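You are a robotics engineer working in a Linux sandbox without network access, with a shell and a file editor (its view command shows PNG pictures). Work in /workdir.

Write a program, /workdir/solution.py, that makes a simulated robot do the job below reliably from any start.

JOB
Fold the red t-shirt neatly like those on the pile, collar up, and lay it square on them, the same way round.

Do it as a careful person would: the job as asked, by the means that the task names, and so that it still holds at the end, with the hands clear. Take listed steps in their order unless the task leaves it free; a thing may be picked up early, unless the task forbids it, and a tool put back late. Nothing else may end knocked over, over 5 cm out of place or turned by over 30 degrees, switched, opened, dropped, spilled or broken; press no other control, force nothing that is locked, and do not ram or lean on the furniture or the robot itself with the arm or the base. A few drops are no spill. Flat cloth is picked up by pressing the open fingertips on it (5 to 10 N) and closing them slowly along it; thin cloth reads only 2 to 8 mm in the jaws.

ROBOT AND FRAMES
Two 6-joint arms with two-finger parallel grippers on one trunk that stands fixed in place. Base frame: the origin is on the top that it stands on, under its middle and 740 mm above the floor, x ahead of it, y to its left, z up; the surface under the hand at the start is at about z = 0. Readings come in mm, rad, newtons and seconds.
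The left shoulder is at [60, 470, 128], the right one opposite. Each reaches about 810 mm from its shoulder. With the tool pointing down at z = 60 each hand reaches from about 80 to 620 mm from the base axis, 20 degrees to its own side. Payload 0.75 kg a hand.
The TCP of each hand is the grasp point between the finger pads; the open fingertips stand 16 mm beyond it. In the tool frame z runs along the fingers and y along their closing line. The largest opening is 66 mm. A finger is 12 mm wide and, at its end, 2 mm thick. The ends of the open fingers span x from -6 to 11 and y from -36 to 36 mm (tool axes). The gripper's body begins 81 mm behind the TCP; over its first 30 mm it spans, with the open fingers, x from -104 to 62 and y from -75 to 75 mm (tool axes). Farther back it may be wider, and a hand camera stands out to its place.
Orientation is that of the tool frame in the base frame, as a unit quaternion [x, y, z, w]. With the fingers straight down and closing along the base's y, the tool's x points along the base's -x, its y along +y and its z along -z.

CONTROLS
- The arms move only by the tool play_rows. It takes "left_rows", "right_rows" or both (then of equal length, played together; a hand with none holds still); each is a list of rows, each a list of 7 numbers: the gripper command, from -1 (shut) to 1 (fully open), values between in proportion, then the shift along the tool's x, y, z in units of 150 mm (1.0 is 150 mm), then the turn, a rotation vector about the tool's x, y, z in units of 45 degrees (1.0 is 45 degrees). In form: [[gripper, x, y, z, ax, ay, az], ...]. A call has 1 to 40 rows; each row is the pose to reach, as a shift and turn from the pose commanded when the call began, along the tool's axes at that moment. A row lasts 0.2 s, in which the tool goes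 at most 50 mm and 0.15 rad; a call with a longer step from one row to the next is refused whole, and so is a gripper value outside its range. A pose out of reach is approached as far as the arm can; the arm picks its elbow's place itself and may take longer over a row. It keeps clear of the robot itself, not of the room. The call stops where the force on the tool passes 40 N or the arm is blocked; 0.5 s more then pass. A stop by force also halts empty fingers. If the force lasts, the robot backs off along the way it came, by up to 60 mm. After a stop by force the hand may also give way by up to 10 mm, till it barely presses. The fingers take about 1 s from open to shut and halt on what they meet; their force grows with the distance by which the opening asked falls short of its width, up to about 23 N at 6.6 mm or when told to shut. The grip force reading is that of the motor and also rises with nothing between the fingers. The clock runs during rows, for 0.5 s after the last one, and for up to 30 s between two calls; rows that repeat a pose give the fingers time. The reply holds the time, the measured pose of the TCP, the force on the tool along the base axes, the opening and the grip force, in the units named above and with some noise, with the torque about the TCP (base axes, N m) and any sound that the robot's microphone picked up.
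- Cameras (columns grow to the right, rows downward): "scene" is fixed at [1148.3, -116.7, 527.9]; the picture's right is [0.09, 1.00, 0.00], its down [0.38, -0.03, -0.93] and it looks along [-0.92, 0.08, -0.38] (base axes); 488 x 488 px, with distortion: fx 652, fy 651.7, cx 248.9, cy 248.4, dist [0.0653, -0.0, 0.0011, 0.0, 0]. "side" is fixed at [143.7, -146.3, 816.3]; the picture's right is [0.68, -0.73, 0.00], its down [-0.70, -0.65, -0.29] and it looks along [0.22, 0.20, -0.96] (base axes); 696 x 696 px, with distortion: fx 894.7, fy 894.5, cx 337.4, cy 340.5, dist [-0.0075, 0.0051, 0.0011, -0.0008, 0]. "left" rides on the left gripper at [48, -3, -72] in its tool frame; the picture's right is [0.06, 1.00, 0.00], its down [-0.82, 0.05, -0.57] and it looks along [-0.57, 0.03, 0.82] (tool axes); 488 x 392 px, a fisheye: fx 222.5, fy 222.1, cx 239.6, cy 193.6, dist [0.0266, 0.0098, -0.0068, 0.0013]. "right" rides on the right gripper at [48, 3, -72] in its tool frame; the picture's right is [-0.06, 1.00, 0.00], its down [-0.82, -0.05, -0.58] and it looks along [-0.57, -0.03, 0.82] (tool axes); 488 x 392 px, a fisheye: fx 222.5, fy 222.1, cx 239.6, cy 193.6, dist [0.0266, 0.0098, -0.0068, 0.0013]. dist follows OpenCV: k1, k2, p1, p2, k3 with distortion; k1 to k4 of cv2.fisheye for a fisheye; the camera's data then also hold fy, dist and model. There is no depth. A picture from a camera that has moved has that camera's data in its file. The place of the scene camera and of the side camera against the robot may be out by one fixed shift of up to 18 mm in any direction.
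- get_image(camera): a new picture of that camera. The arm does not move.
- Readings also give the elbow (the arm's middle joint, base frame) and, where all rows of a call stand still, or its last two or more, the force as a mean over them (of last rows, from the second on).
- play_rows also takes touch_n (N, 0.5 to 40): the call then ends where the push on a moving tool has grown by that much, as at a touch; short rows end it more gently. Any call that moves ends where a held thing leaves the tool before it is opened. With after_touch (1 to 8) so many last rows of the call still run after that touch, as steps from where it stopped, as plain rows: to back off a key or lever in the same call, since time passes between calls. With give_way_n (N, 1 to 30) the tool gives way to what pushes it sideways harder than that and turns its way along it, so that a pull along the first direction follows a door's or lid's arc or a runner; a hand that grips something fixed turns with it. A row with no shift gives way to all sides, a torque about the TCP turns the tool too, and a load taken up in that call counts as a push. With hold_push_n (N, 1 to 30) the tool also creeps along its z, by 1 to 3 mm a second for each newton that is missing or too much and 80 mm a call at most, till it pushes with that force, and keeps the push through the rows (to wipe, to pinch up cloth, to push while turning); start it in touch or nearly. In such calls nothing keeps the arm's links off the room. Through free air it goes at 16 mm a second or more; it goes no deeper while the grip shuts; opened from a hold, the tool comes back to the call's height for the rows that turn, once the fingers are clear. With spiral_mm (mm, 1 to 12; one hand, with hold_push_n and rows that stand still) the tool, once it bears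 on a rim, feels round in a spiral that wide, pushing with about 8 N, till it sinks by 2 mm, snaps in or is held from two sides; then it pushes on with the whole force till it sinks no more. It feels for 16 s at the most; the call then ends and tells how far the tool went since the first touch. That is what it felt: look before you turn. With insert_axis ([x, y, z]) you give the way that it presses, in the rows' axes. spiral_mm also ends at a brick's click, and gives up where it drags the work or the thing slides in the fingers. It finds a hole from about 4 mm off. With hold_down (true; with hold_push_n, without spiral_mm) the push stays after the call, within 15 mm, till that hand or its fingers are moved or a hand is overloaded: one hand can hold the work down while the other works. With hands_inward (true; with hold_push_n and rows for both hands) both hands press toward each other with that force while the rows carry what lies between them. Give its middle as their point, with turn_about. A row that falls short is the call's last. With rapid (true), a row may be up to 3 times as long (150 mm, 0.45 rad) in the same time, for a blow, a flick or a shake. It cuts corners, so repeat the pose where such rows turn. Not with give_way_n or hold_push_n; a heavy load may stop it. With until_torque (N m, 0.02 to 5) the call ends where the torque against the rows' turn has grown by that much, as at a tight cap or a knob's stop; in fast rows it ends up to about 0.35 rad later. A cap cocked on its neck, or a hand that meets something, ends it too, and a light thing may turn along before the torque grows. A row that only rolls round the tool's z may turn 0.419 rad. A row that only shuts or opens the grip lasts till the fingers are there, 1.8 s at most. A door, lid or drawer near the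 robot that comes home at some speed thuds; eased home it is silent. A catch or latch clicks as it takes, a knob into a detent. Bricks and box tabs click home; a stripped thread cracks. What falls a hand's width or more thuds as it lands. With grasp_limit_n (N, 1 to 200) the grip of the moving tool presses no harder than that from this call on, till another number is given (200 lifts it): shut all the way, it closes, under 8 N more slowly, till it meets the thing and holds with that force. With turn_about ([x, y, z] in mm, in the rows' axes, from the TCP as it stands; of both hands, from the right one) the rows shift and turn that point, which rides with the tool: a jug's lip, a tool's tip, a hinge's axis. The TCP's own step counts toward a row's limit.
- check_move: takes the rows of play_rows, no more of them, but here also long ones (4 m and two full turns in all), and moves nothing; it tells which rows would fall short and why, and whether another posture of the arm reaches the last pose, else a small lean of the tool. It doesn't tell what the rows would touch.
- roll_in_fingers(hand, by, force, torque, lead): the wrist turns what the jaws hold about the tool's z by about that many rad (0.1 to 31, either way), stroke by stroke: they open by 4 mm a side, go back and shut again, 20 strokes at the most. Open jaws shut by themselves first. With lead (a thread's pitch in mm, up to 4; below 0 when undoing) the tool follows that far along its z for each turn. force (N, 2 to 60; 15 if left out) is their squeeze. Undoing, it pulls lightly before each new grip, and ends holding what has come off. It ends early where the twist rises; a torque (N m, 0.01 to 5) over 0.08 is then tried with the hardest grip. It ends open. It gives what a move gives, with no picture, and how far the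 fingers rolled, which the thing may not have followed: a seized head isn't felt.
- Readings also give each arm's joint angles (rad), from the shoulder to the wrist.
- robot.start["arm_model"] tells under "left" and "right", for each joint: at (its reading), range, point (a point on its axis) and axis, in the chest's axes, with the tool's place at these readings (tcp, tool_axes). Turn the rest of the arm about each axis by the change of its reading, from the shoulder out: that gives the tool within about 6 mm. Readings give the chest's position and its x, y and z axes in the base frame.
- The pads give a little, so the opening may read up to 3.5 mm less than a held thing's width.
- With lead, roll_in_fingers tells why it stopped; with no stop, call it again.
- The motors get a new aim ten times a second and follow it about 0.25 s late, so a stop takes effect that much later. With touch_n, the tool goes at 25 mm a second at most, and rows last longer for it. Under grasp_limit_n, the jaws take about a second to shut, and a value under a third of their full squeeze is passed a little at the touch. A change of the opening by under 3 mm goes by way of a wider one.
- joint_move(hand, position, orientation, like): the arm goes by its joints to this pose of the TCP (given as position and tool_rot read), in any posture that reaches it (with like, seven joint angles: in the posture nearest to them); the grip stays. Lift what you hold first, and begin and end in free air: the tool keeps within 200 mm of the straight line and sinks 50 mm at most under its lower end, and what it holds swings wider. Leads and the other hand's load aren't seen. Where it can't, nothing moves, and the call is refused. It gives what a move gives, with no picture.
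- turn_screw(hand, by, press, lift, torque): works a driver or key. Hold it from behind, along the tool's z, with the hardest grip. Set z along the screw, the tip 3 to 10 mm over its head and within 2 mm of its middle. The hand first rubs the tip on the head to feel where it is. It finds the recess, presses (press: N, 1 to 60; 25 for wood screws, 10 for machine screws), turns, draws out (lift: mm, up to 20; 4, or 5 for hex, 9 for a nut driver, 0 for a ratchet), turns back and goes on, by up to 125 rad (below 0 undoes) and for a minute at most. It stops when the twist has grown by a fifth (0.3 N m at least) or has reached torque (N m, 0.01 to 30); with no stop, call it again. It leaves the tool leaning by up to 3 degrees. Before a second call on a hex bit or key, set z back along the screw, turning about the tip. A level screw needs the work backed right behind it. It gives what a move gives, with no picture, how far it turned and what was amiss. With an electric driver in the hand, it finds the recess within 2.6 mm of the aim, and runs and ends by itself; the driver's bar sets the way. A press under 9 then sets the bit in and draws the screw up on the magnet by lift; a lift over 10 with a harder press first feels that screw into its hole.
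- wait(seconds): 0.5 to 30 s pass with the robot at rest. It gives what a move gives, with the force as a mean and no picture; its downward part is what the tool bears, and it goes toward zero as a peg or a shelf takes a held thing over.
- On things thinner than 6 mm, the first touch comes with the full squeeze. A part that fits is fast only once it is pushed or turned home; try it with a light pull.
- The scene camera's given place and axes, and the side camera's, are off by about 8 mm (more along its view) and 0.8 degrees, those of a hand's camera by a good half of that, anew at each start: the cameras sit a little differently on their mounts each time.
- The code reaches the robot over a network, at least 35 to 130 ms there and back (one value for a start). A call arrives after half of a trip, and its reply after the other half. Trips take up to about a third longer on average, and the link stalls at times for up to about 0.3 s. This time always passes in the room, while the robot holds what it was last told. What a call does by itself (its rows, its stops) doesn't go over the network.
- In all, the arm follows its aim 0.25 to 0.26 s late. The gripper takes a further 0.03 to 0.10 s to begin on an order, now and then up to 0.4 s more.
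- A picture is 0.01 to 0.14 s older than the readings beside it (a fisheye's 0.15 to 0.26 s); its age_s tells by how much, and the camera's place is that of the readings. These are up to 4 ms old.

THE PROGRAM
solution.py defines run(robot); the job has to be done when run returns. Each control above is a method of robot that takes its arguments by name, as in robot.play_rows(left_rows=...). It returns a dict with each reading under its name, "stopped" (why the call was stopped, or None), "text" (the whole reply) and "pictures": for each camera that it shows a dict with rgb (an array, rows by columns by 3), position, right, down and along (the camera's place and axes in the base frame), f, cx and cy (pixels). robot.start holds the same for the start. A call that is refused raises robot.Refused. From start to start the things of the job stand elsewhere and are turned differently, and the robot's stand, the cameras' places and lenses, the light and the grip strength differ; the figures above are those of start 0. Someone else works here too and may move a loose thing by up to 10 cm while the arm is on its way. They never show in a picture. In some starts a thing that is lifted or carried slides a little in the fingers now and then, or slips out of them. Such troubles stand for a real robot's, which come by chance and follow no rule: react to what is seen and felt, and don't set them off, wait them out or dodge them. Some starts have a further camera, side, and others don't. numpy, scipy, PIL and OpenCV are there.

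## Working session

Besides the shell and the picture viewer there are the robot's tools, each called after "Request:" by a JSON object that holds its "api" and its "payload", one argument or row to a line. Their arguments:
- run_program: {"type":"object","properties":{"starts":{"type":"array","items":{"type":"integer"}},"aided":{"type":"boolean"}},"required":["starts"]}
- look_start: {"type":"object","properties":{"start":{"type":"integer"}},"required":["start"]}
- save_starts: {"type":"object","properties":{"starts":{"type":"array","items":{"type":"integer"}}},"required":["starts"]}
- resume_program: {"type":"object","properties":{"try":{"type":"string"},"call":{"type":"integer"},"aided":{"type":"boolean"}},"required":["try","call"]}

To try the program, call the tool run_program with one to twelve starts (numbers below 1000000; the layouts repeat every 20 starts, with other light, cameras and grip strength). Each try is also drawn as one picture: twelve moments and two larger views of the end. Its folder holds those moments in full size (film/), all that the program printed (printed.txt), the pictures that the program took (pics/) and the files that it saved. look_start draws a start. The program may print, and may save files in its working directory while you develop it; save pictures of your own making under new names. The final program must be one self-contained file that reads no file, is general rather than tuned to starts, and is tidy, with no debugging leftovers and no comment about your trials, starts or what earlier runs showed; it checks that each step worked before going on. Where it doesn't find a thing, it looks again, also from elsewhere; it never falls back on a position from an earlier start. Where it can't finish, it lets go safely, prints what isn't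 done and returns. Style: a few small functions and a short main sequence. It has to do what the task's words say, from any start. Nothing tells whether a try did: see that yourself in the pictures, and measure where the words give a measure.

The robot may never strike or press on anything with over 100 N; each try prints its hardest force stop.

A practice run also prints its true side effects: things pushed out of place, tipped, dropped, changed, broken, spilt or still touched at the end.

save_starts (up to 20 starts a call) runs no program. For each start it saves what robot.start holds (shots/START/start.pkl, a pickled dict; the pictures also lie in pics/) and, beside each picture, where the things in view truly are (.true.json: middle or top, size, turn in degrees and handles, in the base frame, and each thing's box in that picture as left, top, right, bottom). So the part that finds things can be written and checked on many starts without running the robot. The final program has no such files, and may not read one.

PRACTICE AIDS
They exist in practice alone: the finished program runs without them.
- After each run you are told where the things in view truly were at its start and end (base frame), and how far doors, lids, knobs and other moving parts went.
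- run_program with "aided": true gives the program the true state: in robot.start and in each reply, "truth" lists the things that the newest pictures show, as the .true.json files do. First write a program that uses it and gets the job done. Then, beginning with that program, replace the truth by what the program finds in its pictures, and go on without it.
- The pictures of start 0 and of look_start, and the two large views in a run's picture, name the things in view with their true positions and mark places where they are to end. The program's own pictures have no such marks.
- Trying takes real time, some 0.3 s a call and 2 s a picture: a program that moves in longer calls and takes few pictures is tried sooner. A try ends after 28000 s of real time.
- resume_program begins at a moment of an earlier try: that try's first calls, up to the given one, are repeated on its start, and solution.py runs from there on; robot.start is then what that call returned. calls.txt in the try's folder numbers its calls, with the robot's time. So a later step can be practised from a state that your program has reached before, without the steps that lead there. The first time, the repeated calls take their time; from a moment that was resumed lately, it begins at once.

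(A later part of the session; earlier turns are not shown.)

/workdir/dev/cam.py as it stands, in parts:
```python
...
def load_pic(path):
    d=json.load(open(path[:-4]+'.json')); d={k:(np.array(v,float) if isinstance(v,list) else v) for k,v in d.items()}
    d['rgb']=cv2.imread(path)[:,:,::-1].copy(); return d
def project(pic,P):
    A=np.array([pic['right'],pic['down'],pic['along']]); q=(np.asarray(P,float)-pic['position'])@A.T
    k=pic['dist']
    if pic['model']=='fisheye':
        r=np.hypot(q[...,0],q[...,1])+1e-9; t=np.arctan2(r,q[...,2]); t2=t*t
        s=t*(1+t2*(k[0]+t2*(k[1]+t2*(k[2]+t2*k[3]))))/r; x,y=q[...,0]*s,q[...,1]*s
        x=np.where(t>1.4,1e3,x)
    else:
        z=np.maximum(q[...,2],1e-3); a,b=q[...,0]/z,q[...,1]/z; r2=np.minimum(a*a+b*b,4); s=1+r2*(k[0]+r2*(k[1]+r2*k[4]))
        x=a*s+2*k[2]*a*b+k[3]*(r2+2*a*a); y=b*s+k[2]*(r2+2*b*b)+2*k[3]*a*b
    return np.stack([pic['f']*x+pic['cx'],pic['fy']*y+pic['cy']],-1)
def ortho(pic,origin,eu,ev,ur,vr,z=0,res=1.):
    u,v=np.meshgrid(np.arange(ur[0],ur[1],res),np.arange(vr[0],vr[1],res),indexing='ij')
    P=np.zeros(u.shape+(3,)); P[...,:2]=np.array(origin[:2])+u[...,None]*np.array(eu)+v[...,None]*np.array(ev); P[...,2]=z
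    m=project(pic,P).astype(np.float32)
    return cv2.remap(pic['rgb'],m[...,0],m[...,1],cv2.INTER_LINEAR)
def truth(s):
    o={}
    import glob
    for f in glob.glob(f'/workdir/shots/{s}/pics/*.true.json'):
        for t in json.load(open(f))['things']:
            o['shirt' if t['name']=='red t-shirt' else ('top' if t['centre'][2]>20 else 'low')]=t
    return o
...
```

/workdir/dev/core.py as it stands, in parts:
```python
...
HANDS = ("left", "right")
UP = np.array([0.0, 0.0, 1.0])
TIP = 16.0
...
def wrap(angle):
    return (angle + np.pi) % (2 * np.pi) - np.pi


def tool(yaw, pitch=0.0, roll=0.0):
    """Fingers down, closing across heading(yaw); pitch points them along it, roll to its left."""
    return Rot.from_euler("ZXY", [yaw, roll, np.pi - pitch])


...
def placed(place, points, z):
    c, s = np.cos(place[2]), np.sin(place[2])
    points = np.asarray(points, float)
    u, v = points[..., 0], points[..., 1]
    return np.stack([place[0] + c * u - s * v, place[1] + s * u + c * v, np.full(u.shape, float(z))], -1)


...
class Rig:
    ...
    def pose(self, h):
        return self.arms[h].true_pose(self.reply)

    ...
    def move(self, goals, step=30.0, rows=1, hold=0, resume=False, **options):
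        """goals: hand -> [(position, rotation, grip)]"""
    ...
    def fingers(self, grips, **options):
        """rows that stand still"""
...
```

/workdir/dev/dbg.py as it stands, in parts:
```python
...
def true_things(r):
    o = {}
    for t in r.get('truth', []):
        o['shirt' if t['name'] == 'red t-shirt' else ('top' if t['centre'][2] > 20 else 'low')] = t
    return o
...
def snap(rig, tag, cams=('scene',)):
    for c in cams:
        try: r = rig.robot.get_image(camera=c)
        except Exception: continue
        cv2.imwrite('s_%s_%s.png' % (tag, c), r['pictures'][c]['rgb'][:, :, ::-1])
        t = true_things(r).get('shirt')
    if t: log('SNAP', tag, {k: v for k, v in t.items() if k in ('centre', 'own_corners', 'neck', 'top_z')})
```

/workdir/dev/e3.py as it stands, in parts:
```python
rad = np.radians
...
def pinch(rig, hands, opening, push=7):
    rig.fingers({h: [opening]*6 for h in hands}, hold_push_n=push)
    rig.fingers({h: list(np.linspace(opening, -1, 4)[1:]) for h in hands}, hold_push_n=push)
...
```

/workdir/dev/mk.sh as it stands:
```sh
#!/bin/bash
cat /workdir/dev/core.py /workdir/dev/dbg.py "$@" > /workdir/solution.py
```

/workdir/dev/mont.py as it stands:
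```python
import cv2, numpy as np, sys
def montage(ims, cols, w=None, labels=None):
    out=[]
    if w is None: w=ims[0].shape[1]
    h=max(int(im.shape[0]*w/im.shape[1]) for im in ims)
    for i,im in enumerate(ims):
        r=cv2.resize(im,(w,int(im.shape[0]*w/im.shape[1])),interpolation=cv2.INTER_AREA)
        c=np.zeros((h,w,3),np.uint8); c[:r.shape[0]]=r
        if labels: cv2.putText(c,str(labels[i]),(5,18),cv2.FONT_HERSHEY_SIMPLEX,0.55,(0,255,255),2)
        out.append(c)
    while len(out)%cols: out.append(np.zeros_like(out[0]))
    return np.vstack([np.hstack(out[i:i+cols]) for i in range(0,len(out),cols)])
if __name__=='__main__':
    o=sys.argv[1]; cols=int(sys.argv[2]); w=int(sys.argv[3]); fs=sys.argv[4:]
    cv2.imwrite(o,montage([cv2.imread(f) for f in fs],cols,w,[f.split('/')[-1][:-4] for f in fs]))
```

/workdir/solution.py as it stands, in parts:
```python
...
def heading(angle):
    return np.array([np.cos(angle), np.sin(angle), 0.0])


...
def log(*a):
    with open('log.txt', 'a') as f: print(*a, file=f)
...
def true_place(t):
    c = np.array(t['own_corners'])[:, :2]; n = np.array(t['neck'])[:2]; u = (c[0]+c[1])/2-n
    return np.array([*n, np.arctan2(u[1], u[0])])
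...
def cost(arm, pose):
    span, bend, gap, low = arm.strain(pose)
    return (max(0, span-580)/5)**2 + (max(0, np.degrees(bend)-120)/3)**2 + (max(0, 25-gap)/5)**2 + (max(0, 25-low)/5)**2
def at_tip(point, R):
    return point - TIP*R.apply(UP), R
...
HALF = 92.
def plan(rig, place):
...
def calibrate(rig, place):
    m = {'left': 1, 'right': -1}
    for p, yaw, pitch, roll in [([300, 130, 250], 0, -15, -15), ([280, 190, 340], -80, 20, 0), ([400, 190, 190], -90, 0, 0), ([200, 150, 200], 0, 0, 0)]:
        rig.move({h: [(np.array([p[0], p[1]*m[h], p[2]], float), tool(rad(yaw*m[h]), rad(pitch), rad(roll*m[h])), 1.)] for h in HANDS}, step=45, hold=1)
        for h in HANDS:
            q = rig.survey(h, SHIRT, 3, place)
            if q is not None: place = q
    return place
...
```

View /workdir/view/a.png

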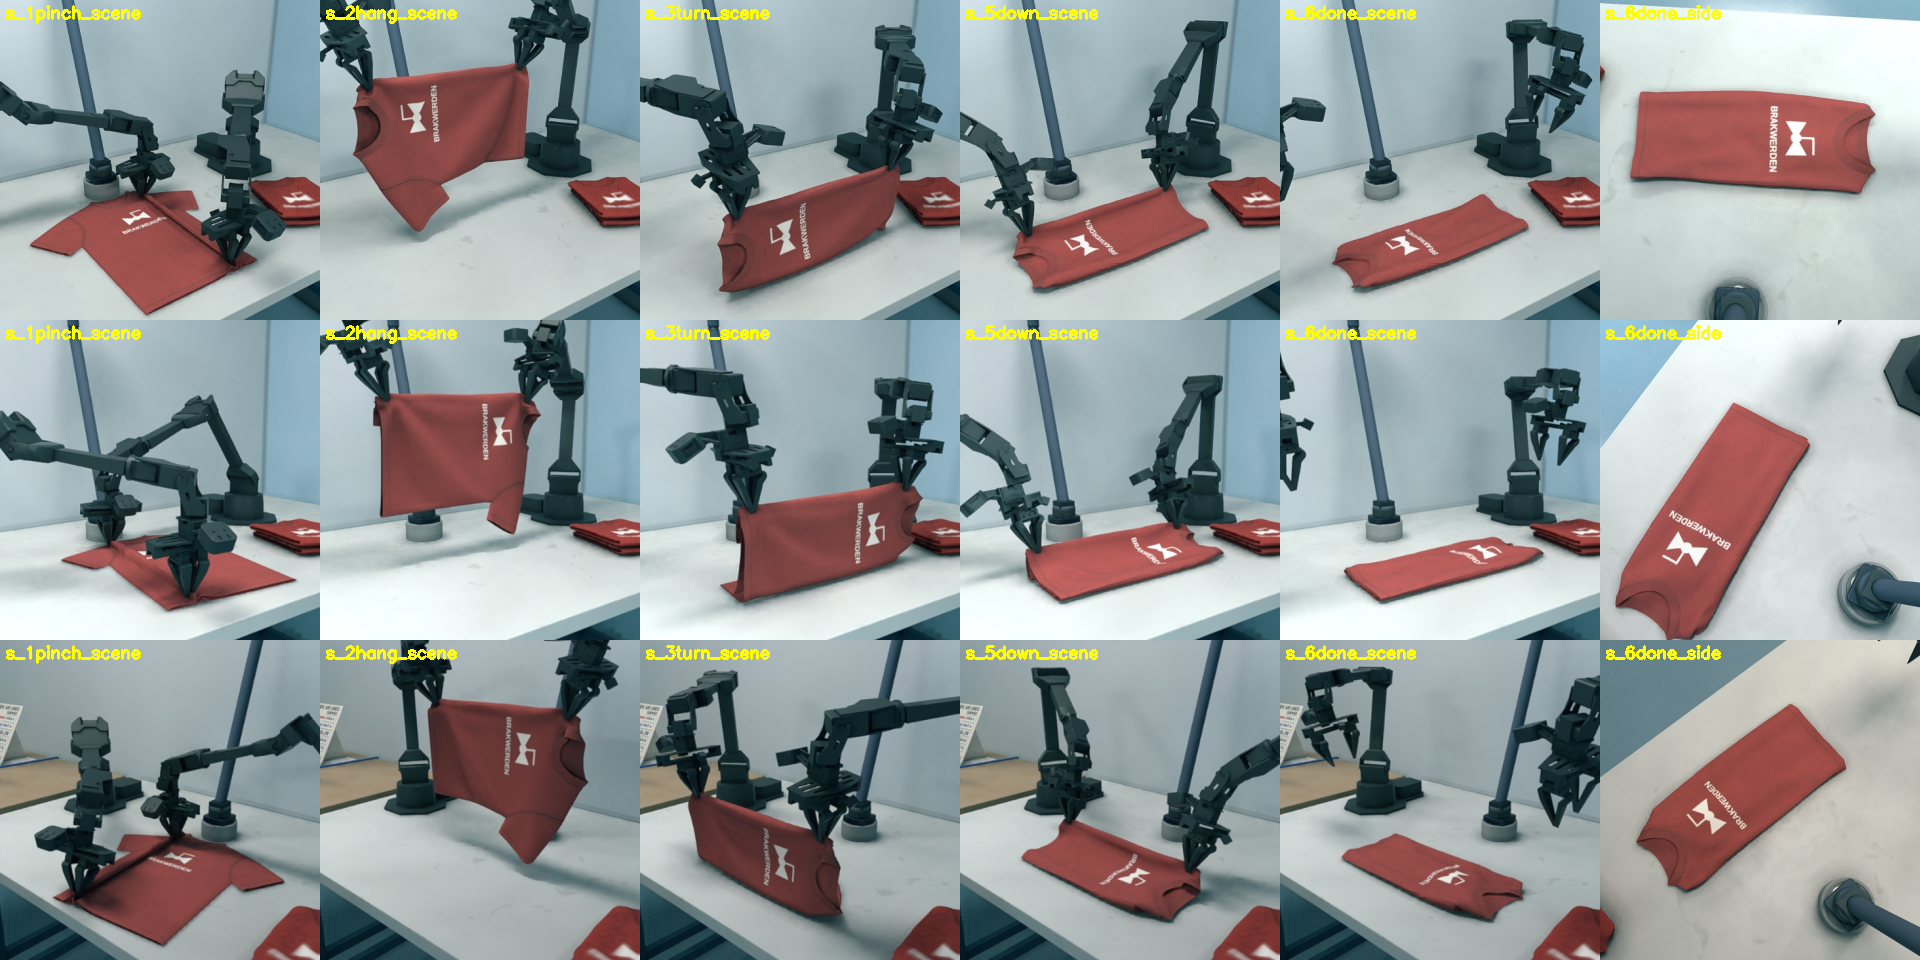

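```bash
cd /workdir; tail -7 runs/005_start3/calls.txt; cat > dev/mkres.py <<'E'
import sys,pickle,numpy as np,glob
sys.path.insert(0,'/workdir/dev')
from cam import truth
d=pickle.load(open('/workdir/shots/0/start.pkl','rb'))
out='ARM_MODEL=%r\nCAL={}\n'%d['arm_model']
for r in sys.argv[1:]:
    s=int(r.split('start')[-1].split('_')[0]); c=pickle.load(open(r+'/cal.pkl','rb')); t=truth(s%20)['top']
    out+='CAL[%d]=(%r,%r,%r)\n'%(s,{h:np.round(e,5).tolist() for h,e in c.items()},t['centre'],t['yaw'])
out+='''
def resumed(robot, s):
    robot.start['arm_model'] = ARM_MODEL
    rig = Rig(robot)
    for h in HANDS:
        rig.arms[h].error = np.array(CAL[s][0][h]); rig.arms[h].grip = 1. if robot.start[h+'_grip_width'] > 30 else -1.
    return rig, np.array([*CAL[s][1][:2], np.radians(CAL[s][2]-90)])
'''
open('/workdir/dev/res.py','w').write(out)
E
python3 dev/mkres.py runs/005_start{3,9,13}
sed -n '1,/^def fold_sides/p' dev/e3.py | head -n -1 > dev/common.py
cat > dev/e4.py <<'E'
def run(robot):
    t = true_things(robot.get_image(camera='side'))['shirt']
    s = {221: 3, -221: 9, 223: 13}[min((221, -221, 223), key=lambda y: abs(y-t['neck'][1]))]
    if s != 9: s = 3 if t['neck'][0] > 306 else 13
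    rig, pile = resumed(robot, s)
    h = 'left'
    c = np.array(t['own_corners'])[:, :2]; n = np.array(t['neck'])[:2]
    u = np.array([0, np.sign(c[0][1]-n[1]), 0.]); ua = np.arctan2(u[1], u[0])
    pt = np.array([t['centre'][0], n[1]+u[1]*210, 8])
    R = tool(0)
    op = 1.0 if s != 13 else 0.5
    rig.move({h: [(pt+120*UP, R, op)]}, step=40)
    rig.move({h: [(pt+30*UP, R, op)]}, step=25)
    pinch(rig, [h], op)
    snap(rig, '1pinch', ('scene', 'left'))
    p = rig.pose(h)[0]
    rig.move({h: [(p+120*UP, R, -1)]}, step=15)
    snap(rig, '2lift', ('scene', 'side'))
    turn = wrap(pile[2]-ua)
    R2 = tool(turn)
    at = lambda a, z: placed(pile, (a, 0), z+TIP)
    rig.move({h: [(p+[-30, 40, 290], R, -1)]}, step=20, hold=2)
    snap(rig, '3hang', ('scene', 'right'))
    rig.move({h: [(at(-125, 300), R2, -1)]}, step=25, hold=3)
    snap(rig, '4over', ('scene', 'right'))
    rig.move({h: [(at(-110, 265), R2, -1), (at(10, 160), R2, -1)]}, step=15, resume=True)
    snap(rig, '5mid', ('scene',))
    rig.move({h: [(at(100, 70), R2, -1)]}, step=15, resume=True)
    snap(rig, '6down', ('scene',))
    rig.fingers({h: [-0.2]})
    rig.move({h: [(at(120, 140), R2, -0.2)]}, step=15, resume=True)
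    rig.move({h: [(at(0, 220), tool(pile[2], rad(-25)), 1)]}, step=35, hold=1)
    snap(rig, '7done', ('scene', 'left'))
E
dev/mk.sh dev/common.py dev/res.py dev/e4.py
```

```text
30 38.1 s play_rows
31 40.5 s play_rows
32 41.9 s play_rows
33 41.9 s get_image
34 42.0 s get_image
35 42.0 s get_image
36 42.1 s get_image
```

Request:
{"api": "resume_program", "payload": {
  "try": "runs/005_start3",
  "call": 32,
  "aided": true
}}

```text
start 3: the program ran to its end; ended at 76 s after 25 calls; force stops 0; side effects: none; picture: runs/006_start3/film.png
truly, at the start (base frame, mm): red t-shirt middle [269.0, 44.0, 2.0], its own corners (two of the hem, then the upper outer ends) [[480.0, -148.0, 2.0], [518.0, 182.0, 2.0], [184.0, 308.0, 3.0], [126.0, -194.0, 3.0]], the middle of its top edge [67.0, 67.0, 2.0], 100% lying open; folded red t-shirt middle [334.0, 392.0, 31.0], turned 80.0 degrees; folded red t-shirt middle [337.0, 405.0, 10.0], turned 78.0 degrees
truly, at the end (base frame, mm): red t-shirt middle [369.0, 391.0, 62.0], its own corners (two of the hem, then the upper outer ends) [[301.0, 371.0, 49.0], [324.0, 399.0, 52.0], [331.0, 371.0, 59.0], [294.0, 444.0, 62.0]], the middle of its top edge [268.0, 457.0, 48.0], 25% lying open; folded red t-shirt middle [334.0, 392.0, 31.0], turned 80.0 degrees; folded red t-shirt middle [337.0, 405.0, 10.0], turned 78.0 degrees
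```

```bash
cd /workdir; cut -c1-220 runs/006_start3/log.txt; python3 dev/mont.py view/a.png 5 380 runs/006_start3/s_{1pinch_scene,1pinch_left,2lift_scene,3hang_scene,3hang_right,4over_scene,5mid_scene,6down_scene,7done_scene,7done_left}.png
```

```text
t=45.1 real=195 | l [301.  13. 133.] e=[1. 2. 5.] F=[-4.  8. -3.] w=65.4  
t=46.4 real=197 | l [302.   8.  43.] e=[ 2. -3.  5.] F=[ 1. -1.  3.] w=65.4  
t=48.1 real=210 | l [303.   7.  25.] e=[  3.  -4. -13.] F=[-1.  3.  5.] w=65.5  
t=55.1 real=274 | l [304.   5.  25.] e=[  4.  -6. -13.] F=[-2.  3.  9.] w=7.0  
SNAP 1pinch {'centre': [303.0, 18.0, 9.0], 'top_z': 36.0, 'own_corners': [[265.0, -189.0, 2.0], [318.0, -176.0, 2.0], [272.0, 85.0, 1.0], [354.0, 116.0, 9.0]], 'neck': [321.0, 192.0, 2.0]}
t=57.4 real=293 | l [301.   7. 120.] e=[ -2.   2. -25.] F=[-1.  1. -3.] w=7.0  
SNAP 2lift {'centre': [309.0, 15.0, 37.0], 'top_z': 124.0, 'own_corners': [[259.0, -163.0, 2.0], [323.0, -129.0, 2.0], [278.0, 57.0, 1.0], [362.0, 77.0, 16.0]], 'neck': [340.0, 162.0, 2.0]}
t=60.1 real=310 | l [278.  43. 306.] e=[ 5. -1. -9.] F=[-2.  4. -4.] w=6.7  ['left hand out of reach, approached as far as the arm can: row 10 (row 10: joint 5 at its end (1 is at the shoulder); short by 5.0 mm and 0.0 r
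SNAP 3hang {'centre': [292.0, 43.0, 194.0], 'top_z': 309.0, 'own_corners': [[263.0, -21.0, 69.0], [289.0, 23.0, 102.0], [260.0, 38.0, 149.0], [340.0, 59.0, 149.0]], 'neck': [343.0, 75.0, 102.0]}
t=64.6 real=343 | l [210. 415. 322.] e=[-1.  1.  6.] F=[ 2. -2.  2.] w=6.7  
SNAP 4over {'centre': [220.0, 418.0, 213.0], 'top_z': 328.0, 'own_corners': [[275.0, 375.0, 88.0], [237.0, 409.0, 122.0], [220.0, 385.0, 170.0], [214.0, 467.0, 167.0]], 'neck': [199.0, 468.0, 119.0]}
t=68.1 real=370 | l [338. 392. 179.] e=[-6.  2.  3.] F=[-5.  1. -1.] w=6.7  
SNAP 5mid {'centre': [326.0, 396.0, 88.0], 'top_z': 185.0, 'own_corners': [[306.0, 376.0, 44.0], [309.0, 399.0, 53.0], [316.0, 371.0, 59.0], [271.0, 440.0, 52.0]], 'neck': [255.0, 456.0, 43.0]}
t=70.5 real=390 | l [428. 377.  90.] e=[-5.  3.  4.] F=[-6.  1.  0.] w=6.7  
SNAP 6down {'centre': [370.0, 391.0, 62.0], 'top_z': 100.0, 'own_corners': [[303.0, 372.0, 52.0], [326.0, 399.0, 54.0], [333.0, 371.0, 60.0], [299.0, 445.0, 64.0]], 'neck': [274.0, 461.0, 49.0]}
t=71.5 real=398 | l [428. 377.  89.] e=[-4.  3.  3.] F=[-5.  2.  0.] w=27.0  
t=73.0 real=407 | l [448. 373. 156.] e=[-4.  2. -0.] F=[-6.  0. -2.] w=27.0  
t=76.4 real=409 | l [337. 392. 235.] e=[ 3. -0. -1.] F=[ 3. -1. -1.] w=65.4  
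SNAP 7done {'centre': [369.0, 391.0, 62.0], 'top_z': 99.0, 'own_corners': [[301.0, 371.0, 49.0], [324.0, 399.0, 52.0], [331.0, 371.0, 59.0], [294.0, 444.0, 62.0]], 'neck': [268.0, 457.0, 48.0]}
```

View /workdir/view/a.png

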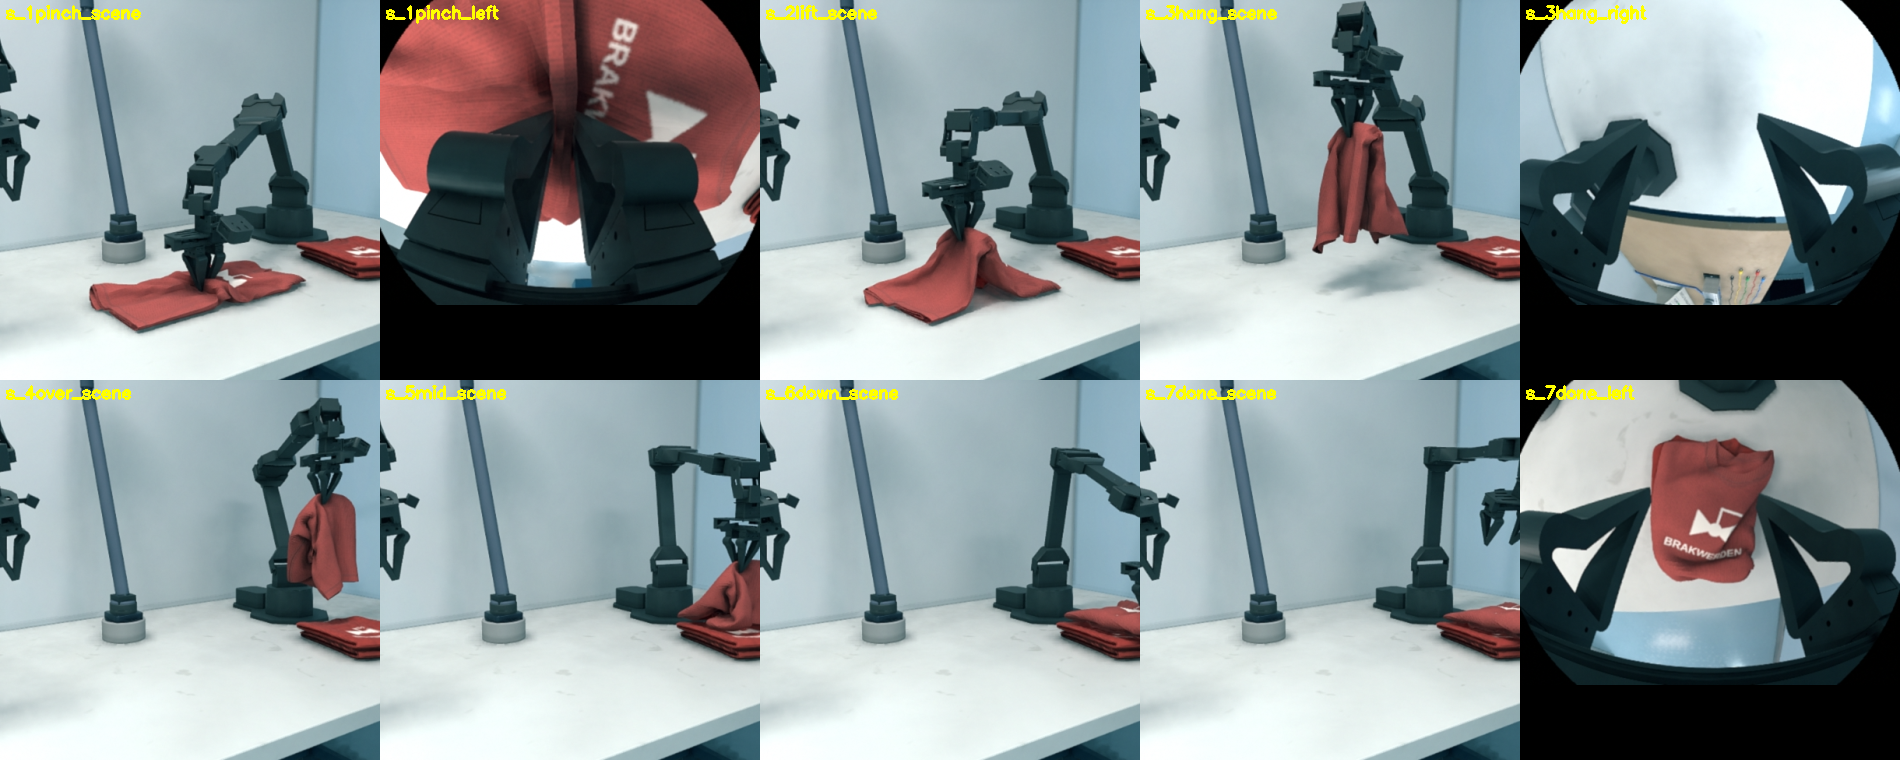

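```bash
cd /workdir; cat > dev/top.py <<'E'
import sys,glob; sys.path.insert(0,'/workdir/dev')
from cam import *
def top(path,xr,yr,z,res=1.):
    p=load_pic(path)
    if 'side' in path: p['position']=p['position']+[1,-1,-11]
    im=ortho(p,(0,0),(1,0),(0,1),xr,yr,z,res)[:,:,::-1].copy()
    for g in range(-700,700,50):
        if xr[0]<=g<xr[1]: y=int((g-xr[0])/res); cv2.line(im,(0,y),(im.shape[1],y),(0,200,0),1) if g%100==0 else None; cv2.putText(im,str(g),(0,y),0,0.4,(0,0,0))
        if yr[0]<=g<yr[1]: x=int((g-yr[0])/res); cv2.line(im,(x,0),(x,im.shape[0]),(0,200,0),1) if g%100==0 else None; cv2.putText(im,str(g),(x,12),0,0.4,(0,0,0))
    return im
E
python3 - <<'E'
import sys; sys.path.insert(0,'/workdir/dev')
from top import *
cv2.imwrite('/workdir/view/a.png',np.hstack([top(sorted(glob.glob(f'/workdir/runs/005_start{s}/pics/*_side.png'))[-1],(160,440),(-270,270),10,0.9) for s in (9,3,13)]))
E
```

```text
(no output)
```

View /workdir/view/a.png

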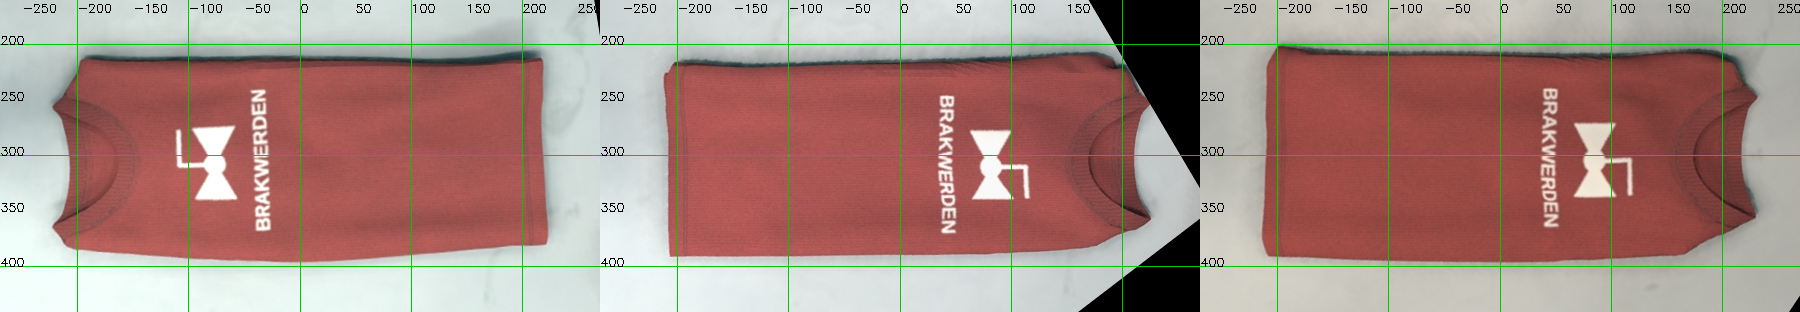

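```bash
cd /workdir; cat >> dev/common.py <<'E'
def fold_sides(rig, place, pile, P):
    (c, side, hs, g), yaw = plan(rig, place)
    log('plan', c, side, hs, np.degrees([x[1:] for x in g]).ravel())
    pts = placed(place, [(40, side*HALF), (408, side*HALF)], 2)
    poses = {h: at_tip(p, tool(yaw+x[1], x[2])) for h, p, x in zip(hs, pts, g)}
    op = P['open']
    mid = {h: np.array([poses[h][0][0], rig.pose(h)[0][1], 150]) for h in hs}
    rig.move({h: [(mid[h], None, op), (p+60*UP, R, op)] for h, (p, R) in poses.items()}, step=40)
    rig.move({h: [(p-3*R.apply(UP), R, op)] for h, (p, R) in poses.items()}, step=15)
    pinch2(rig, hs, op)
    tips = {h: rig.pose(h)[0]+TIP*rig.pose(h)[1].apply(UP) for h in hs}
    d = tips['left']-tips['right']; L = np.hypot(*d[:2])+P['tension']; a0 = np.arctan2(d[1], d[0]); c0 = (tips['left']+tips['right'])/2
    turn = wrap(np.pi/2-a0)
    front = np.sign(Rot.from_rotvec(turn*UP).apply(-side*heading(place[2]+np.pi/2))[0])
    sg = np.sign(pile[1]); yc = sg*min(0, abs(pile[1])-135-235)
    xc = 290
    inward = {h: np.sign(heading(yaw+turn)[1])*(-1 if h == 'left' else 1) for h in hs}
    def state(c, f, lean=None, roll=0., grip=-1.):
        out = {}
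        for h, x in zip(hs, g):
            pitch = x[2]*(1-f)+f*inward[h]*rad(lean)
            R = tool(yaw+f*turn+x[1]*(1-f), pitch, roll*np.sign(heading(yaw+turn+np.pi/2)[0])*front)
            out[h] = (*at_tip(c+(0.5 if h == 'left' else -0.5)*L*heading(a0+f*turn), R), grip)
        return out
    def go(states, **k):
        return rig.move({h: [s[h] for s in states] for h in hs}, **k)
    s = lambda t, z: np.array([xc+front*(HALF-t), yc, z])
    top = s(185, 365)
    lift = [state(c0+25*UP+[10, 0, 0], 0, 0)]+[state(c0+25*UP+f*(top-c0-25*UP)+[50*np.sin(np.pi*f)**.5+10*(1-f), 0, 0], f, 25) for f in np.linspace(0, .999, 9)[1:]]
    go(lift, step=25, hold=3)
    go([state(s(-15, 175), 1, 10), state(s(110, 90), 1, 5), state(s(178, 22), 1, 0)], step=18, resume=True)
    rig.fingers({h: [-0.4] for h in hs})
    go([state(s(190, 60), 1, 0, 0, -0.4), state(s(190, 120), 1, 0, 0, -0.4)], step=25, resume=True)
    snap(rig, '1strip', ('side',))
    return np.array([xc+8*front, yc, place[2]+turn])
def pinch2(rig, hands, opening, push=7):
    rig.fingers({h: [opening]*4 for h in hands}, hold_push_n=push)
    rig.fingers({h: [-1] for h in hands}, hold_push_n=push)
def tip(rig, h):
    p, R = rig.pose(h); return p+TIP*R.apply(UP)
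def halve(rig, strip, park, P, z0=0., keep=()):
    """strip: (x, y of grips' middle, u heading)"""
    ua = wrap(strip[2]); mid = strip[:2]+heading(ua)[:2]*(212-224)
    fr = np.array([*mid, ua]); turn = wrap(park[2]-ua)
    sv = np.sign(np.cos(park[2])); side = {'left': sv, 'right': -sv}
    W = P.get('w', 66); op = P.get('open2', 0.6)
    def state(c, a, pitch, grip=-1.):
        return {h: (*at_tip(placed([c[0], c[1], a], (0, side[h]*W), c[2]), tool(a-side[h]*np.pi/2, rad(pitch[h]))), grip) for h in HANDS}
    def go(states, hs=HANDS, **k):
        log('cost', [round(float(max(cost(rig.arms[h], s[h][:2]) for s in states)), 1) for h in hs])
        return rig.move({h: [s[h] for s in states] for h in hs}, **k)
    p0 = {h: (-10 if np.cos(ua-side[h]*np.pi/2) < 0 else 30) for h in HANDS}
    p0 = {h: 22 for h in HANDS}
    pre = state([*mid, 110], ua, p0, op)
    for h in HANDS:
        m = 1 if h == 'left' else -1
        p, R, _ = pre[h]; cur = np.arctan2(*(-rig.pose(h)[1].apply([1., 0, 0]))[1::-1]); goal = ua-side[h]*np.pi/2
        a0, a1 = wrap(cur+m*1.1), wrap(goal+m*1.1)
        pre[h] = [(np.array([p[0]*f+(1-f)*rig.pose(h)[0][0], m*190, 140]), tool(a0+(a1-a0)*f-m*1.1), op) for f in (1/3, 2/3, 1)]+[pre[h]]
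    rig.move(pre, step=45)
    go([state([*mid, 14], ua, p0, op)], step=25)
    pinch2(rig, HANDS, op)
    snap(rig, '2pinch', ('scene',))
    c0 = (tip(rig, 'left')+tip(rig, 'right'))/2
    p1 = {'left': 15, 'right': 50} if park[1] > 0 else {'left': 50, 'right': 15}
    top = placed(park, (-118, 0), z0+262)
    mix = lambda f: {h: p0[h]+(p1[h]-p0[h])*f for h in HANDS}
    c1 = np.array([c0[0]-20, c0[1], 230])
    go([state(c1, ua, p0)]+[state(c1+(top-c1)*f, ua+turn*f, mix(f)) for f in np.linspace(0, 1, 7)[1:]], step=25, hold=3)
    snap(rig, '3hang', ('scene',))
    go([state(placed(park, (-100, 0), z0+225), ua+turn, p1), state(placed(park, (104, 0), z0+28), ua+turn, p1)], step=18, resume=True)
    hs = [h for h in HANDS if h not in keep]
    rig.fingers({h: [-0.3] for h in hs})
    go([state(placed(park, (115, 0), z0+100), ua+turn, p1, -0.3)], hs, step=25, resume=True)
E
cat > dev/e5.py <<'E'
LAY = {(55, -25): 9, (67, 67): 3, (55, 22): 13, (106, 102): 17, (83, -41): 12, (83, -4): 18, (59, 63): 11, (101, 53): 7, (120, -51): 0, (68, 17): 1, (444, 235): 2, (64, 111): 4, (60, 1): 5, (82, 32): 6, (73, -154): 8, (63, 53): 10, (93, 34): 14, (62, 60): 15, (78, 65): 16, (88, -187): 19}
def begin(robot):
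    T = true_things(robot.start); rig = Rig(robot)
    tp = true_place(T['shirt']); s = LAY[(int(tp[0]), int(tp[1]))]
    pile = np.array(PILES[s])
    place = calibrate(rig, tp+[5, -5, 0.02])
    log('layout', s, 'place error', (place-tp)[:2].round(1), np.degrees(place[2]-tp[2]).round(1))
    pickle.dump({h: a.error for h, a in rig.arms.items()}, open('cal.pkl', 'wb'))
    return rig, s, place, pile
def watch(rig, pile):
    rig.move({'right': [(np.array([pile[0]-60, -20, 190.]), tool(rad(75), rad(15)), 1.)]}, step=45)
def inspect(rig, pile, tag):
    rig.move({'left': [(rig.pose('left')[0]*[1, 1, 0]+220*UP, None, 1), (placed(pile, (30, 0), 240), tool(pile[2], rad(-25)), 1)]}, step=45, hold=1)
    snap(rig, tag, ('left', 'right'))
def push(rig, fr, v0, v1):
    R = tool(fr[2]-np.pi/2)
    rig.move({'left': [(placed(fr, (0, v0), 120), R, 1), (placed(fr, (0, v0), 22), R, 1)]}, step=40)
    rig.move({'left': [(placed(fr, (0, v1), 22), R, 1)]}, step=15)
    rig.move({'left': [(placed(fr, (0, v1+np.sign(v0-v1)*15), 22), R, 1), (placed(fr, (0, v1+np.sign(v0-v1)*15), 120), R, 1)]}, step=30)
    log('PILE', [(k, t['centre'], t['yaw']) for k, t in true_things(rig.robot.get_image(camera='left')).items() if k != 'shirt'])
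def run(robot):
    rig, s, place, pile = begin(robot)
    P = dict(open=0.6, tension=0)
    if s == 17:
        push(rig, pile, 130, 20); push(rig, pile, -210, -100); inspect(rig, pile, '9done'); return
    strip = fold_sides(rig, place, pile, P)
    h = 'left'
    if s in (9, 3, 13, 12):
        park = np.array([*placed(pile, (0, -225), 0)[:2], pile[2]])
        halve(rig, strip, park, P)
        watch(rig, pile); inspect(rig, park, '4park')
        v, roll, H = {9: (88, -12, 80), 3: (88, -12, 120), 13: (55, 0, 90), 12: (75, -6, 62)}[s]
        R = tool(pile[2], 0, rad(roll))
        rig.move({h: [(*at_tip(placed(park, (5, v), 70), R), 1)]}, step=40)
        rig.move({h: [(*at_tip(placed(park, (5, v), 18), R), 1)]}, step=20)
        pinch2(rig, [h], 1)
        snap(rig, '5grip', ('right', 'left'))
        R = tool(pile[2], 0, rad(-25))
        rig.move({h: [(*at_tip(placed(park, (5, v+10), H), R), -1), (*at_tip(placed(park, (5, v+90), H), R), -1)]}, step=15)
        snap(rig, '6climb', ('right', 'scene'))
        rig.move({h: [(*at_tip(placed(park, (5, v+150), 68), R), -1), (*at_tip(placed(pile, (5, v), 62), R), -1)]}, step=15, resume=True)
        snap(rig, '7on', ('right', 'scene'))
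        rig.fingers({h: [-0.2]})
        rig.move({h: [(*at_tip(placed(pile, (5, v+30), 120), R), -0.2)]}, step=20, resume=True)
    else:
        off, H = {18: ((-110, -215), 75), 11: ((-90, -150), 75), 7: ((-60, -225), 95)}[s]
        park = np.array([*placed(pile, off, 0)[:2], pile[2]]); P['w'] = 75
        halve(rig, strip, park, P, z0=30. if s == 11 else 0., keep=('left',))
        watch(rig, pile)
        snap(rig, '5grip', ('right', 'left'))
        R = rig.aim[h][1]; a, b = tip(rig, h), placed(pile, (104, 75), 62)
        via = lambda f: np.r_[(a+(b-a)*f)[:2], H]
        rig.move({h: [(*at_tip(via(.15), R), -1), (*at_tip(via(.5), R), -1)]}, step=15)
        snap(rig, '6climb', ('right', 'scene'))
        rig.move({h: [(*at_tip(b, R), -1)]}, step=15, resume=True)
        snap(rig, '7on', ('right', 'scene'))
        rig.fingers({h: [-0.2]})
        rig.move({h: [(*at_tip(b+[15, 15, 60], R), -0.2)]}, step=20, resume=True)
    inspect(rig, pile, '9done')
E
python3 - <<'E'
import sys; sys.path.insert(0,'/workdir/dev')
from cam import *
open('/workdir/dev/piles.py','w').write('PILES=%r\n'%{s:[*truth(s)['top']['centre'][:2],float(np.radians(truth(s)['top']['yaw']-90))] for s in range(20)})
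E
sed -n '1,/^def run/p' dev/e5.py | head -n -1 > dev/common2.py
dev/mk.sh dev/common.py dev/piles.py dev/e5.py; python3 -c "exec(open('solution.py').read())"
```

```text
(no output)
```

Request:
{"api": "run_program", "payload": {
  "starts": [9,3,13,12,18,11,7,17],
  "aided": true
}}

```text
start 9: the program ran to its end; ended at 79 s after 52 calls; force stops 0; side effects: none; picture: runs/007_start9/film.png
truly, at the start (base frame, mm): red t-shirt middle [258.0, -15.0, 2.0], its own corners (two of the hem, then the upper outer ends) [[497.0, -171.0, 2.0], [481.0, 162.0, 2.0], [131.0, 231.0, 3.0], [155.0, -273.0, 3.0]], the middle of its top edge [55.0, -25.0, 2.0], 100% lying open; folded red t-shirt middle [344.0, 394.0, 31.0], turned 70.0 degrees; folded red t-shirt middle [349.0, 399.0, 10.0], turned 68.0 degrees
truly, at the end (base frame, mm): red t-shirt middle [274.0, -15.0, 10.0], its own corners (two of the hem, then the upper outer ends) [[306.0, 175.0, 2.0], [253.0, 176.0, 2.0], [321.0, -114.0, 15.0], [227.0, -81.0, 1.0]], the middle of its top edge [276.0, -190.0, 2.0], 46% lying open; folded red t-shirt middle [344.0, 394.0, 31.0], turned 70.0 degrees; folded red t-shirt middle [349.0, 399.0, 10.0], turned 68.0 degrees

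start 3: the program ran to its end; ended at 87 s after 52 calls; force stops 0; side effects: none; picture: runs/007_start3/film.png
truly, at the start (base frame, mm): red t-shirt middle [269.0, 44.0, 2.0], its own corners (two of the hem, then the upper outer ends) [[480.0, -148.0, 2.0], [518.0, 182.0, 2.0], [184.0, 308.0, 3.0], [126.0, -194.0, 3.0]], the middle of its top edge [67.0, 67.0, 2.0], 100% lying open; folded red t-shirt middle [334.0, 392.0, 31.0], turned 80.0 degrees; folded red t-shirt middle [337.0, 405.0, 10.0], turned 78.0 degrees
truly, at the end (base frame, mm): red t-shirt middle [273.0, 7.0, 9.0], its own corners (two of the hem, then the upper outer ends) [[257.0, -194.0, 2.0], [321.0, -184.0, 2.0], [230.0, 73.0, 1.0], [324.0, 100.0, 12.0]], the middle of its top edge [277.0, 184.0, 2.0], 46% lying open; folded red t-shirt middle [334.0, 392.0, 31.0], turned 80.0 degrees; folded red t-shirt middle [337.0, 405.0, 10.0], turned 78.0 degrees

start 13: the program ran to its end; ended at 85 s after 52 calls; force stops 0; side effects: none; picture: runs/007_start13/film.png
truly, at the start (base frame, mm): red t-shirt middle [257.0, 45.0, 2.0], its own corners (two of the hem, then the upper outer ends) [[506.0, -93.0, 2.0], [467.0, 238.0, 2.0], [113.0, 283.0, 3.0], [173.0, -219.0, 3.0]], the middle of its top edge [55.0, 22.0, 2.0], 100% lying open; folded red t-shirt middle [329.0, 444.0, 31.0], turned 92.0 degrees; folded red t-shirt middle [329.0, 452.0, 10.0], turned 89.0 degrees
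truly, at the end (base frame, mm): red t-shirt middle [348.0, 157.0, 20.0], its own corners (two of the hem, then the upper outer ends) [[273.0, 129.0, 3.0], [331.0, 61.0, 2.0], [280.0, 158.0, 1.0], [301.0, 191.0, 24.0]], the middle of its top edge [247.0, 136.0, 29.0], 24% lying open; folded red t-shirt middle [329.0, 444.0, 31.0], turned 92.0 degrees; folded red t-shirt middle [329.0, 452.0, 10.0], turned 89.0 degrees

start 12: the program ran to its end; ended at 82 s after 52 calls; force stops 0; side effects: none; picture: runs/007_start12/film.png
truly, at the start (base frame, mm): red t-shirt middle [282.0, 0.0, 2.0], its own corners (two of the hem, then the upper outer ends) [[542.0, -117.0, 2.0], [476.0, 209.0, 2.0], [119.0, 224.0, 3.0], [220.0, -270.0, 3.0]], the middle of its top edge [83.0, -41.0, 2.0], 100% lying open; folded red t-shirt middle [394.0, 402.0, 31.0], turned 94.0 degrees; folded red t-shirt middle [392.0, 408.0, 10.0], turned 91.0 degrees
truly, at the end (base frame, mm): red t-shirt middle [260.0, -21.0, 9.0], its own corners (two of the hem, then the upper outer ends) [[285.0, 176.0, 2.0], [231.0, 172.0, 2.0], [302.0, -126.0, 6.0], [210.0, -95.0, 1.0]], the middle of its top edge [259.0, -197.0, 2.0], 48% lying open; folded red t-shirt middle [394.0, 402.0, 31.0], turned 94.0 degrees; folded red t-shirt middle [392.0, 408.0, 10.0], turned 91.0 degrees

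start 18: the program ran to its end; ended at 69 s after 45 calls; force stops 0; side effects: none; picture: runs/007_start18/film.png
truly, at the start (base frame, mm): red t-shirt middle [285.0, 16.0, 2.0], its own corners (two of the hem, then the upper outer ends) [[532.0, -126.0, 2.0], [499.0, 205.0, 2.0], [146.0, 256.0, 3.0], [196.0, -246.0, 3.0]], the middle of its top edge [83.0, -4.0, 2.0], 100% lying open; folded red t-shirt middle [312.0, 417.0, 31.0], turned 107.0 degrees; folded red t-shirt middle [310.0, 421.0, 10.0], turned 105.0 degrees
truly, at the end (base frame, mm): red t-shirt middle [268.0, -24.0, 8.0], its own corners (two of the hem, then the upper outer ends) [[306.0, 207.0, 2.0], [234.0, 204.0, 2.0], [326.0, -141.0, 6.0], [261.0, -109.0, 1.0]], the middle of its top edge [280.0, -223.0, 2.0], 52% lying open; folded red t-shirt middle [312.0, 417.0, 31.0], turned 107.0 degrees; folded red t-shirt middle [310.0, 421.0, 10.0], turned 105.0 degrees

start 11: the program ran to its end; ended at 69 s after 45 calls; force stops 0; side effects: none; picture: runs/007_start11/film.png
truly, at the start (base frame, mm): red t-shirt middle [262.0, 60.0, 2.0], its own corners (two of the hem, then the upper outer ends) [[491.0, -109.0, 2.0], [495.0, 224.0, 2.0], [150.0, 314.0, 3.0], [144.0, -191.0, 3.0]], the middle of its top edge [59.0, 63.0, 2.0], 100% lying open; folded red t-shirt middle [327.0, 384.0, 31.0], turned 79.0 degrees; folded red t-shirt middle [330.0, 396.0, 10.0], turned 76.0 degrees
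truly, at the end (base frame, mm): red t-shirt middle [276.0, 24.0, 8.0], its own corners (two of the hem, then the upper outer ends) [[244.0, -202.0, 2.0], [309.0, -203.0, 2.0], [265.0, 99.0, 1.0], [325.0, 141.0, 8.0]], the middle of its top edge [283.0, 221.0, 2.0], 52% lying open; folded red t-shirt middle [327.0, 384.0, 31.0], turned 79.0 degrees; folded red t-shirt middle [330.0, 396.0, 10.0], turned 76.0 degrees

start 7: the program ran to its end; ended at 64 s after 45 calls; force stops 0; side effects: none; picture: runs/007_start7/film.png
truly, at the start (base frame, mm): red t-shirt middle [304.0, 62.0, 2.0], its own corners (two of the hem, then the upper outer ends) [[542.0, -95.0, 2.0], [528.0, 238.0, 2.0], [178.0, 309.0, 3.0], [200.0, -195.0, 3.0]], the middle of its top edge [101.0, 53.0, 2.0], 100% lying open; folded red t-shirt middle [346.0, 432.0, 31.0], turned 83.0 degrees; folded red t-shirt middle [349.0, 447.0, 10.0], turned 80.0 degrees
truly, at the end (base frame, mm): red t-shirt middle [320.0, 42.0, 7.0], its own corners (two of the hem, then the upper outer ends) [[512.0, -87.0, 2.0], [579.0, 104.0, 2.0], [263.0, 271.0, 2.0], [178.0, -44.0, 1.0]], the middle of its top edge [124.0, 43.0, 2.0], 69% lying open; folded red t-shirt middle [346.0, 432.0, 31.0], turned 83.0 degrees; folded red t-shirt middle [349.0, 447.0, 10.0], turned 80.0 degrees

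start 17: the program ran to its end; ended at 29 s after 23 calls; force stops 0; side effects: none; picture: runs/007_start17/film.png
truly, at the start (base frame, mm): red t-shirt middle [309.0, 103.0, 2.0], its own corners (two of the hem, then the upper outer ends) [[541.0, -63.0, 2.0], [540.0, 270.0, 2.0], [193.0, 355.0, 3.0], [195.0, -150.0, 3.0]], the middle of its top edge [106.0, 102.0, 2.0], 100% lying open; folded red t-shirt middle [369.0, 534.0, 31.0], turned 98.0 degrees; folded red t-shirt middle [367.0, 537.0, 10.0], turned 96.0 degrees
truly, at the end (base frame, mm): red t-shirt middle [309.0, 103.0, 2.0], its own corners (two of the hem, then the upper outer ends) [[541.0, -63.0, 2.0], [540.0, 270.0, 2.0], [193.0, 355.0, 3.0], [195.0, -150.0, 3.0]], the middle of its top edge [106.0, 102.0, 2.0], 100% lying open; folded red t-shirt middle [381.0, 548.0, 31.0], turned 95.0 degrees; folded red t-shirt middle [377.0, 540.0, 10.0], turned 96.0 degrees
```

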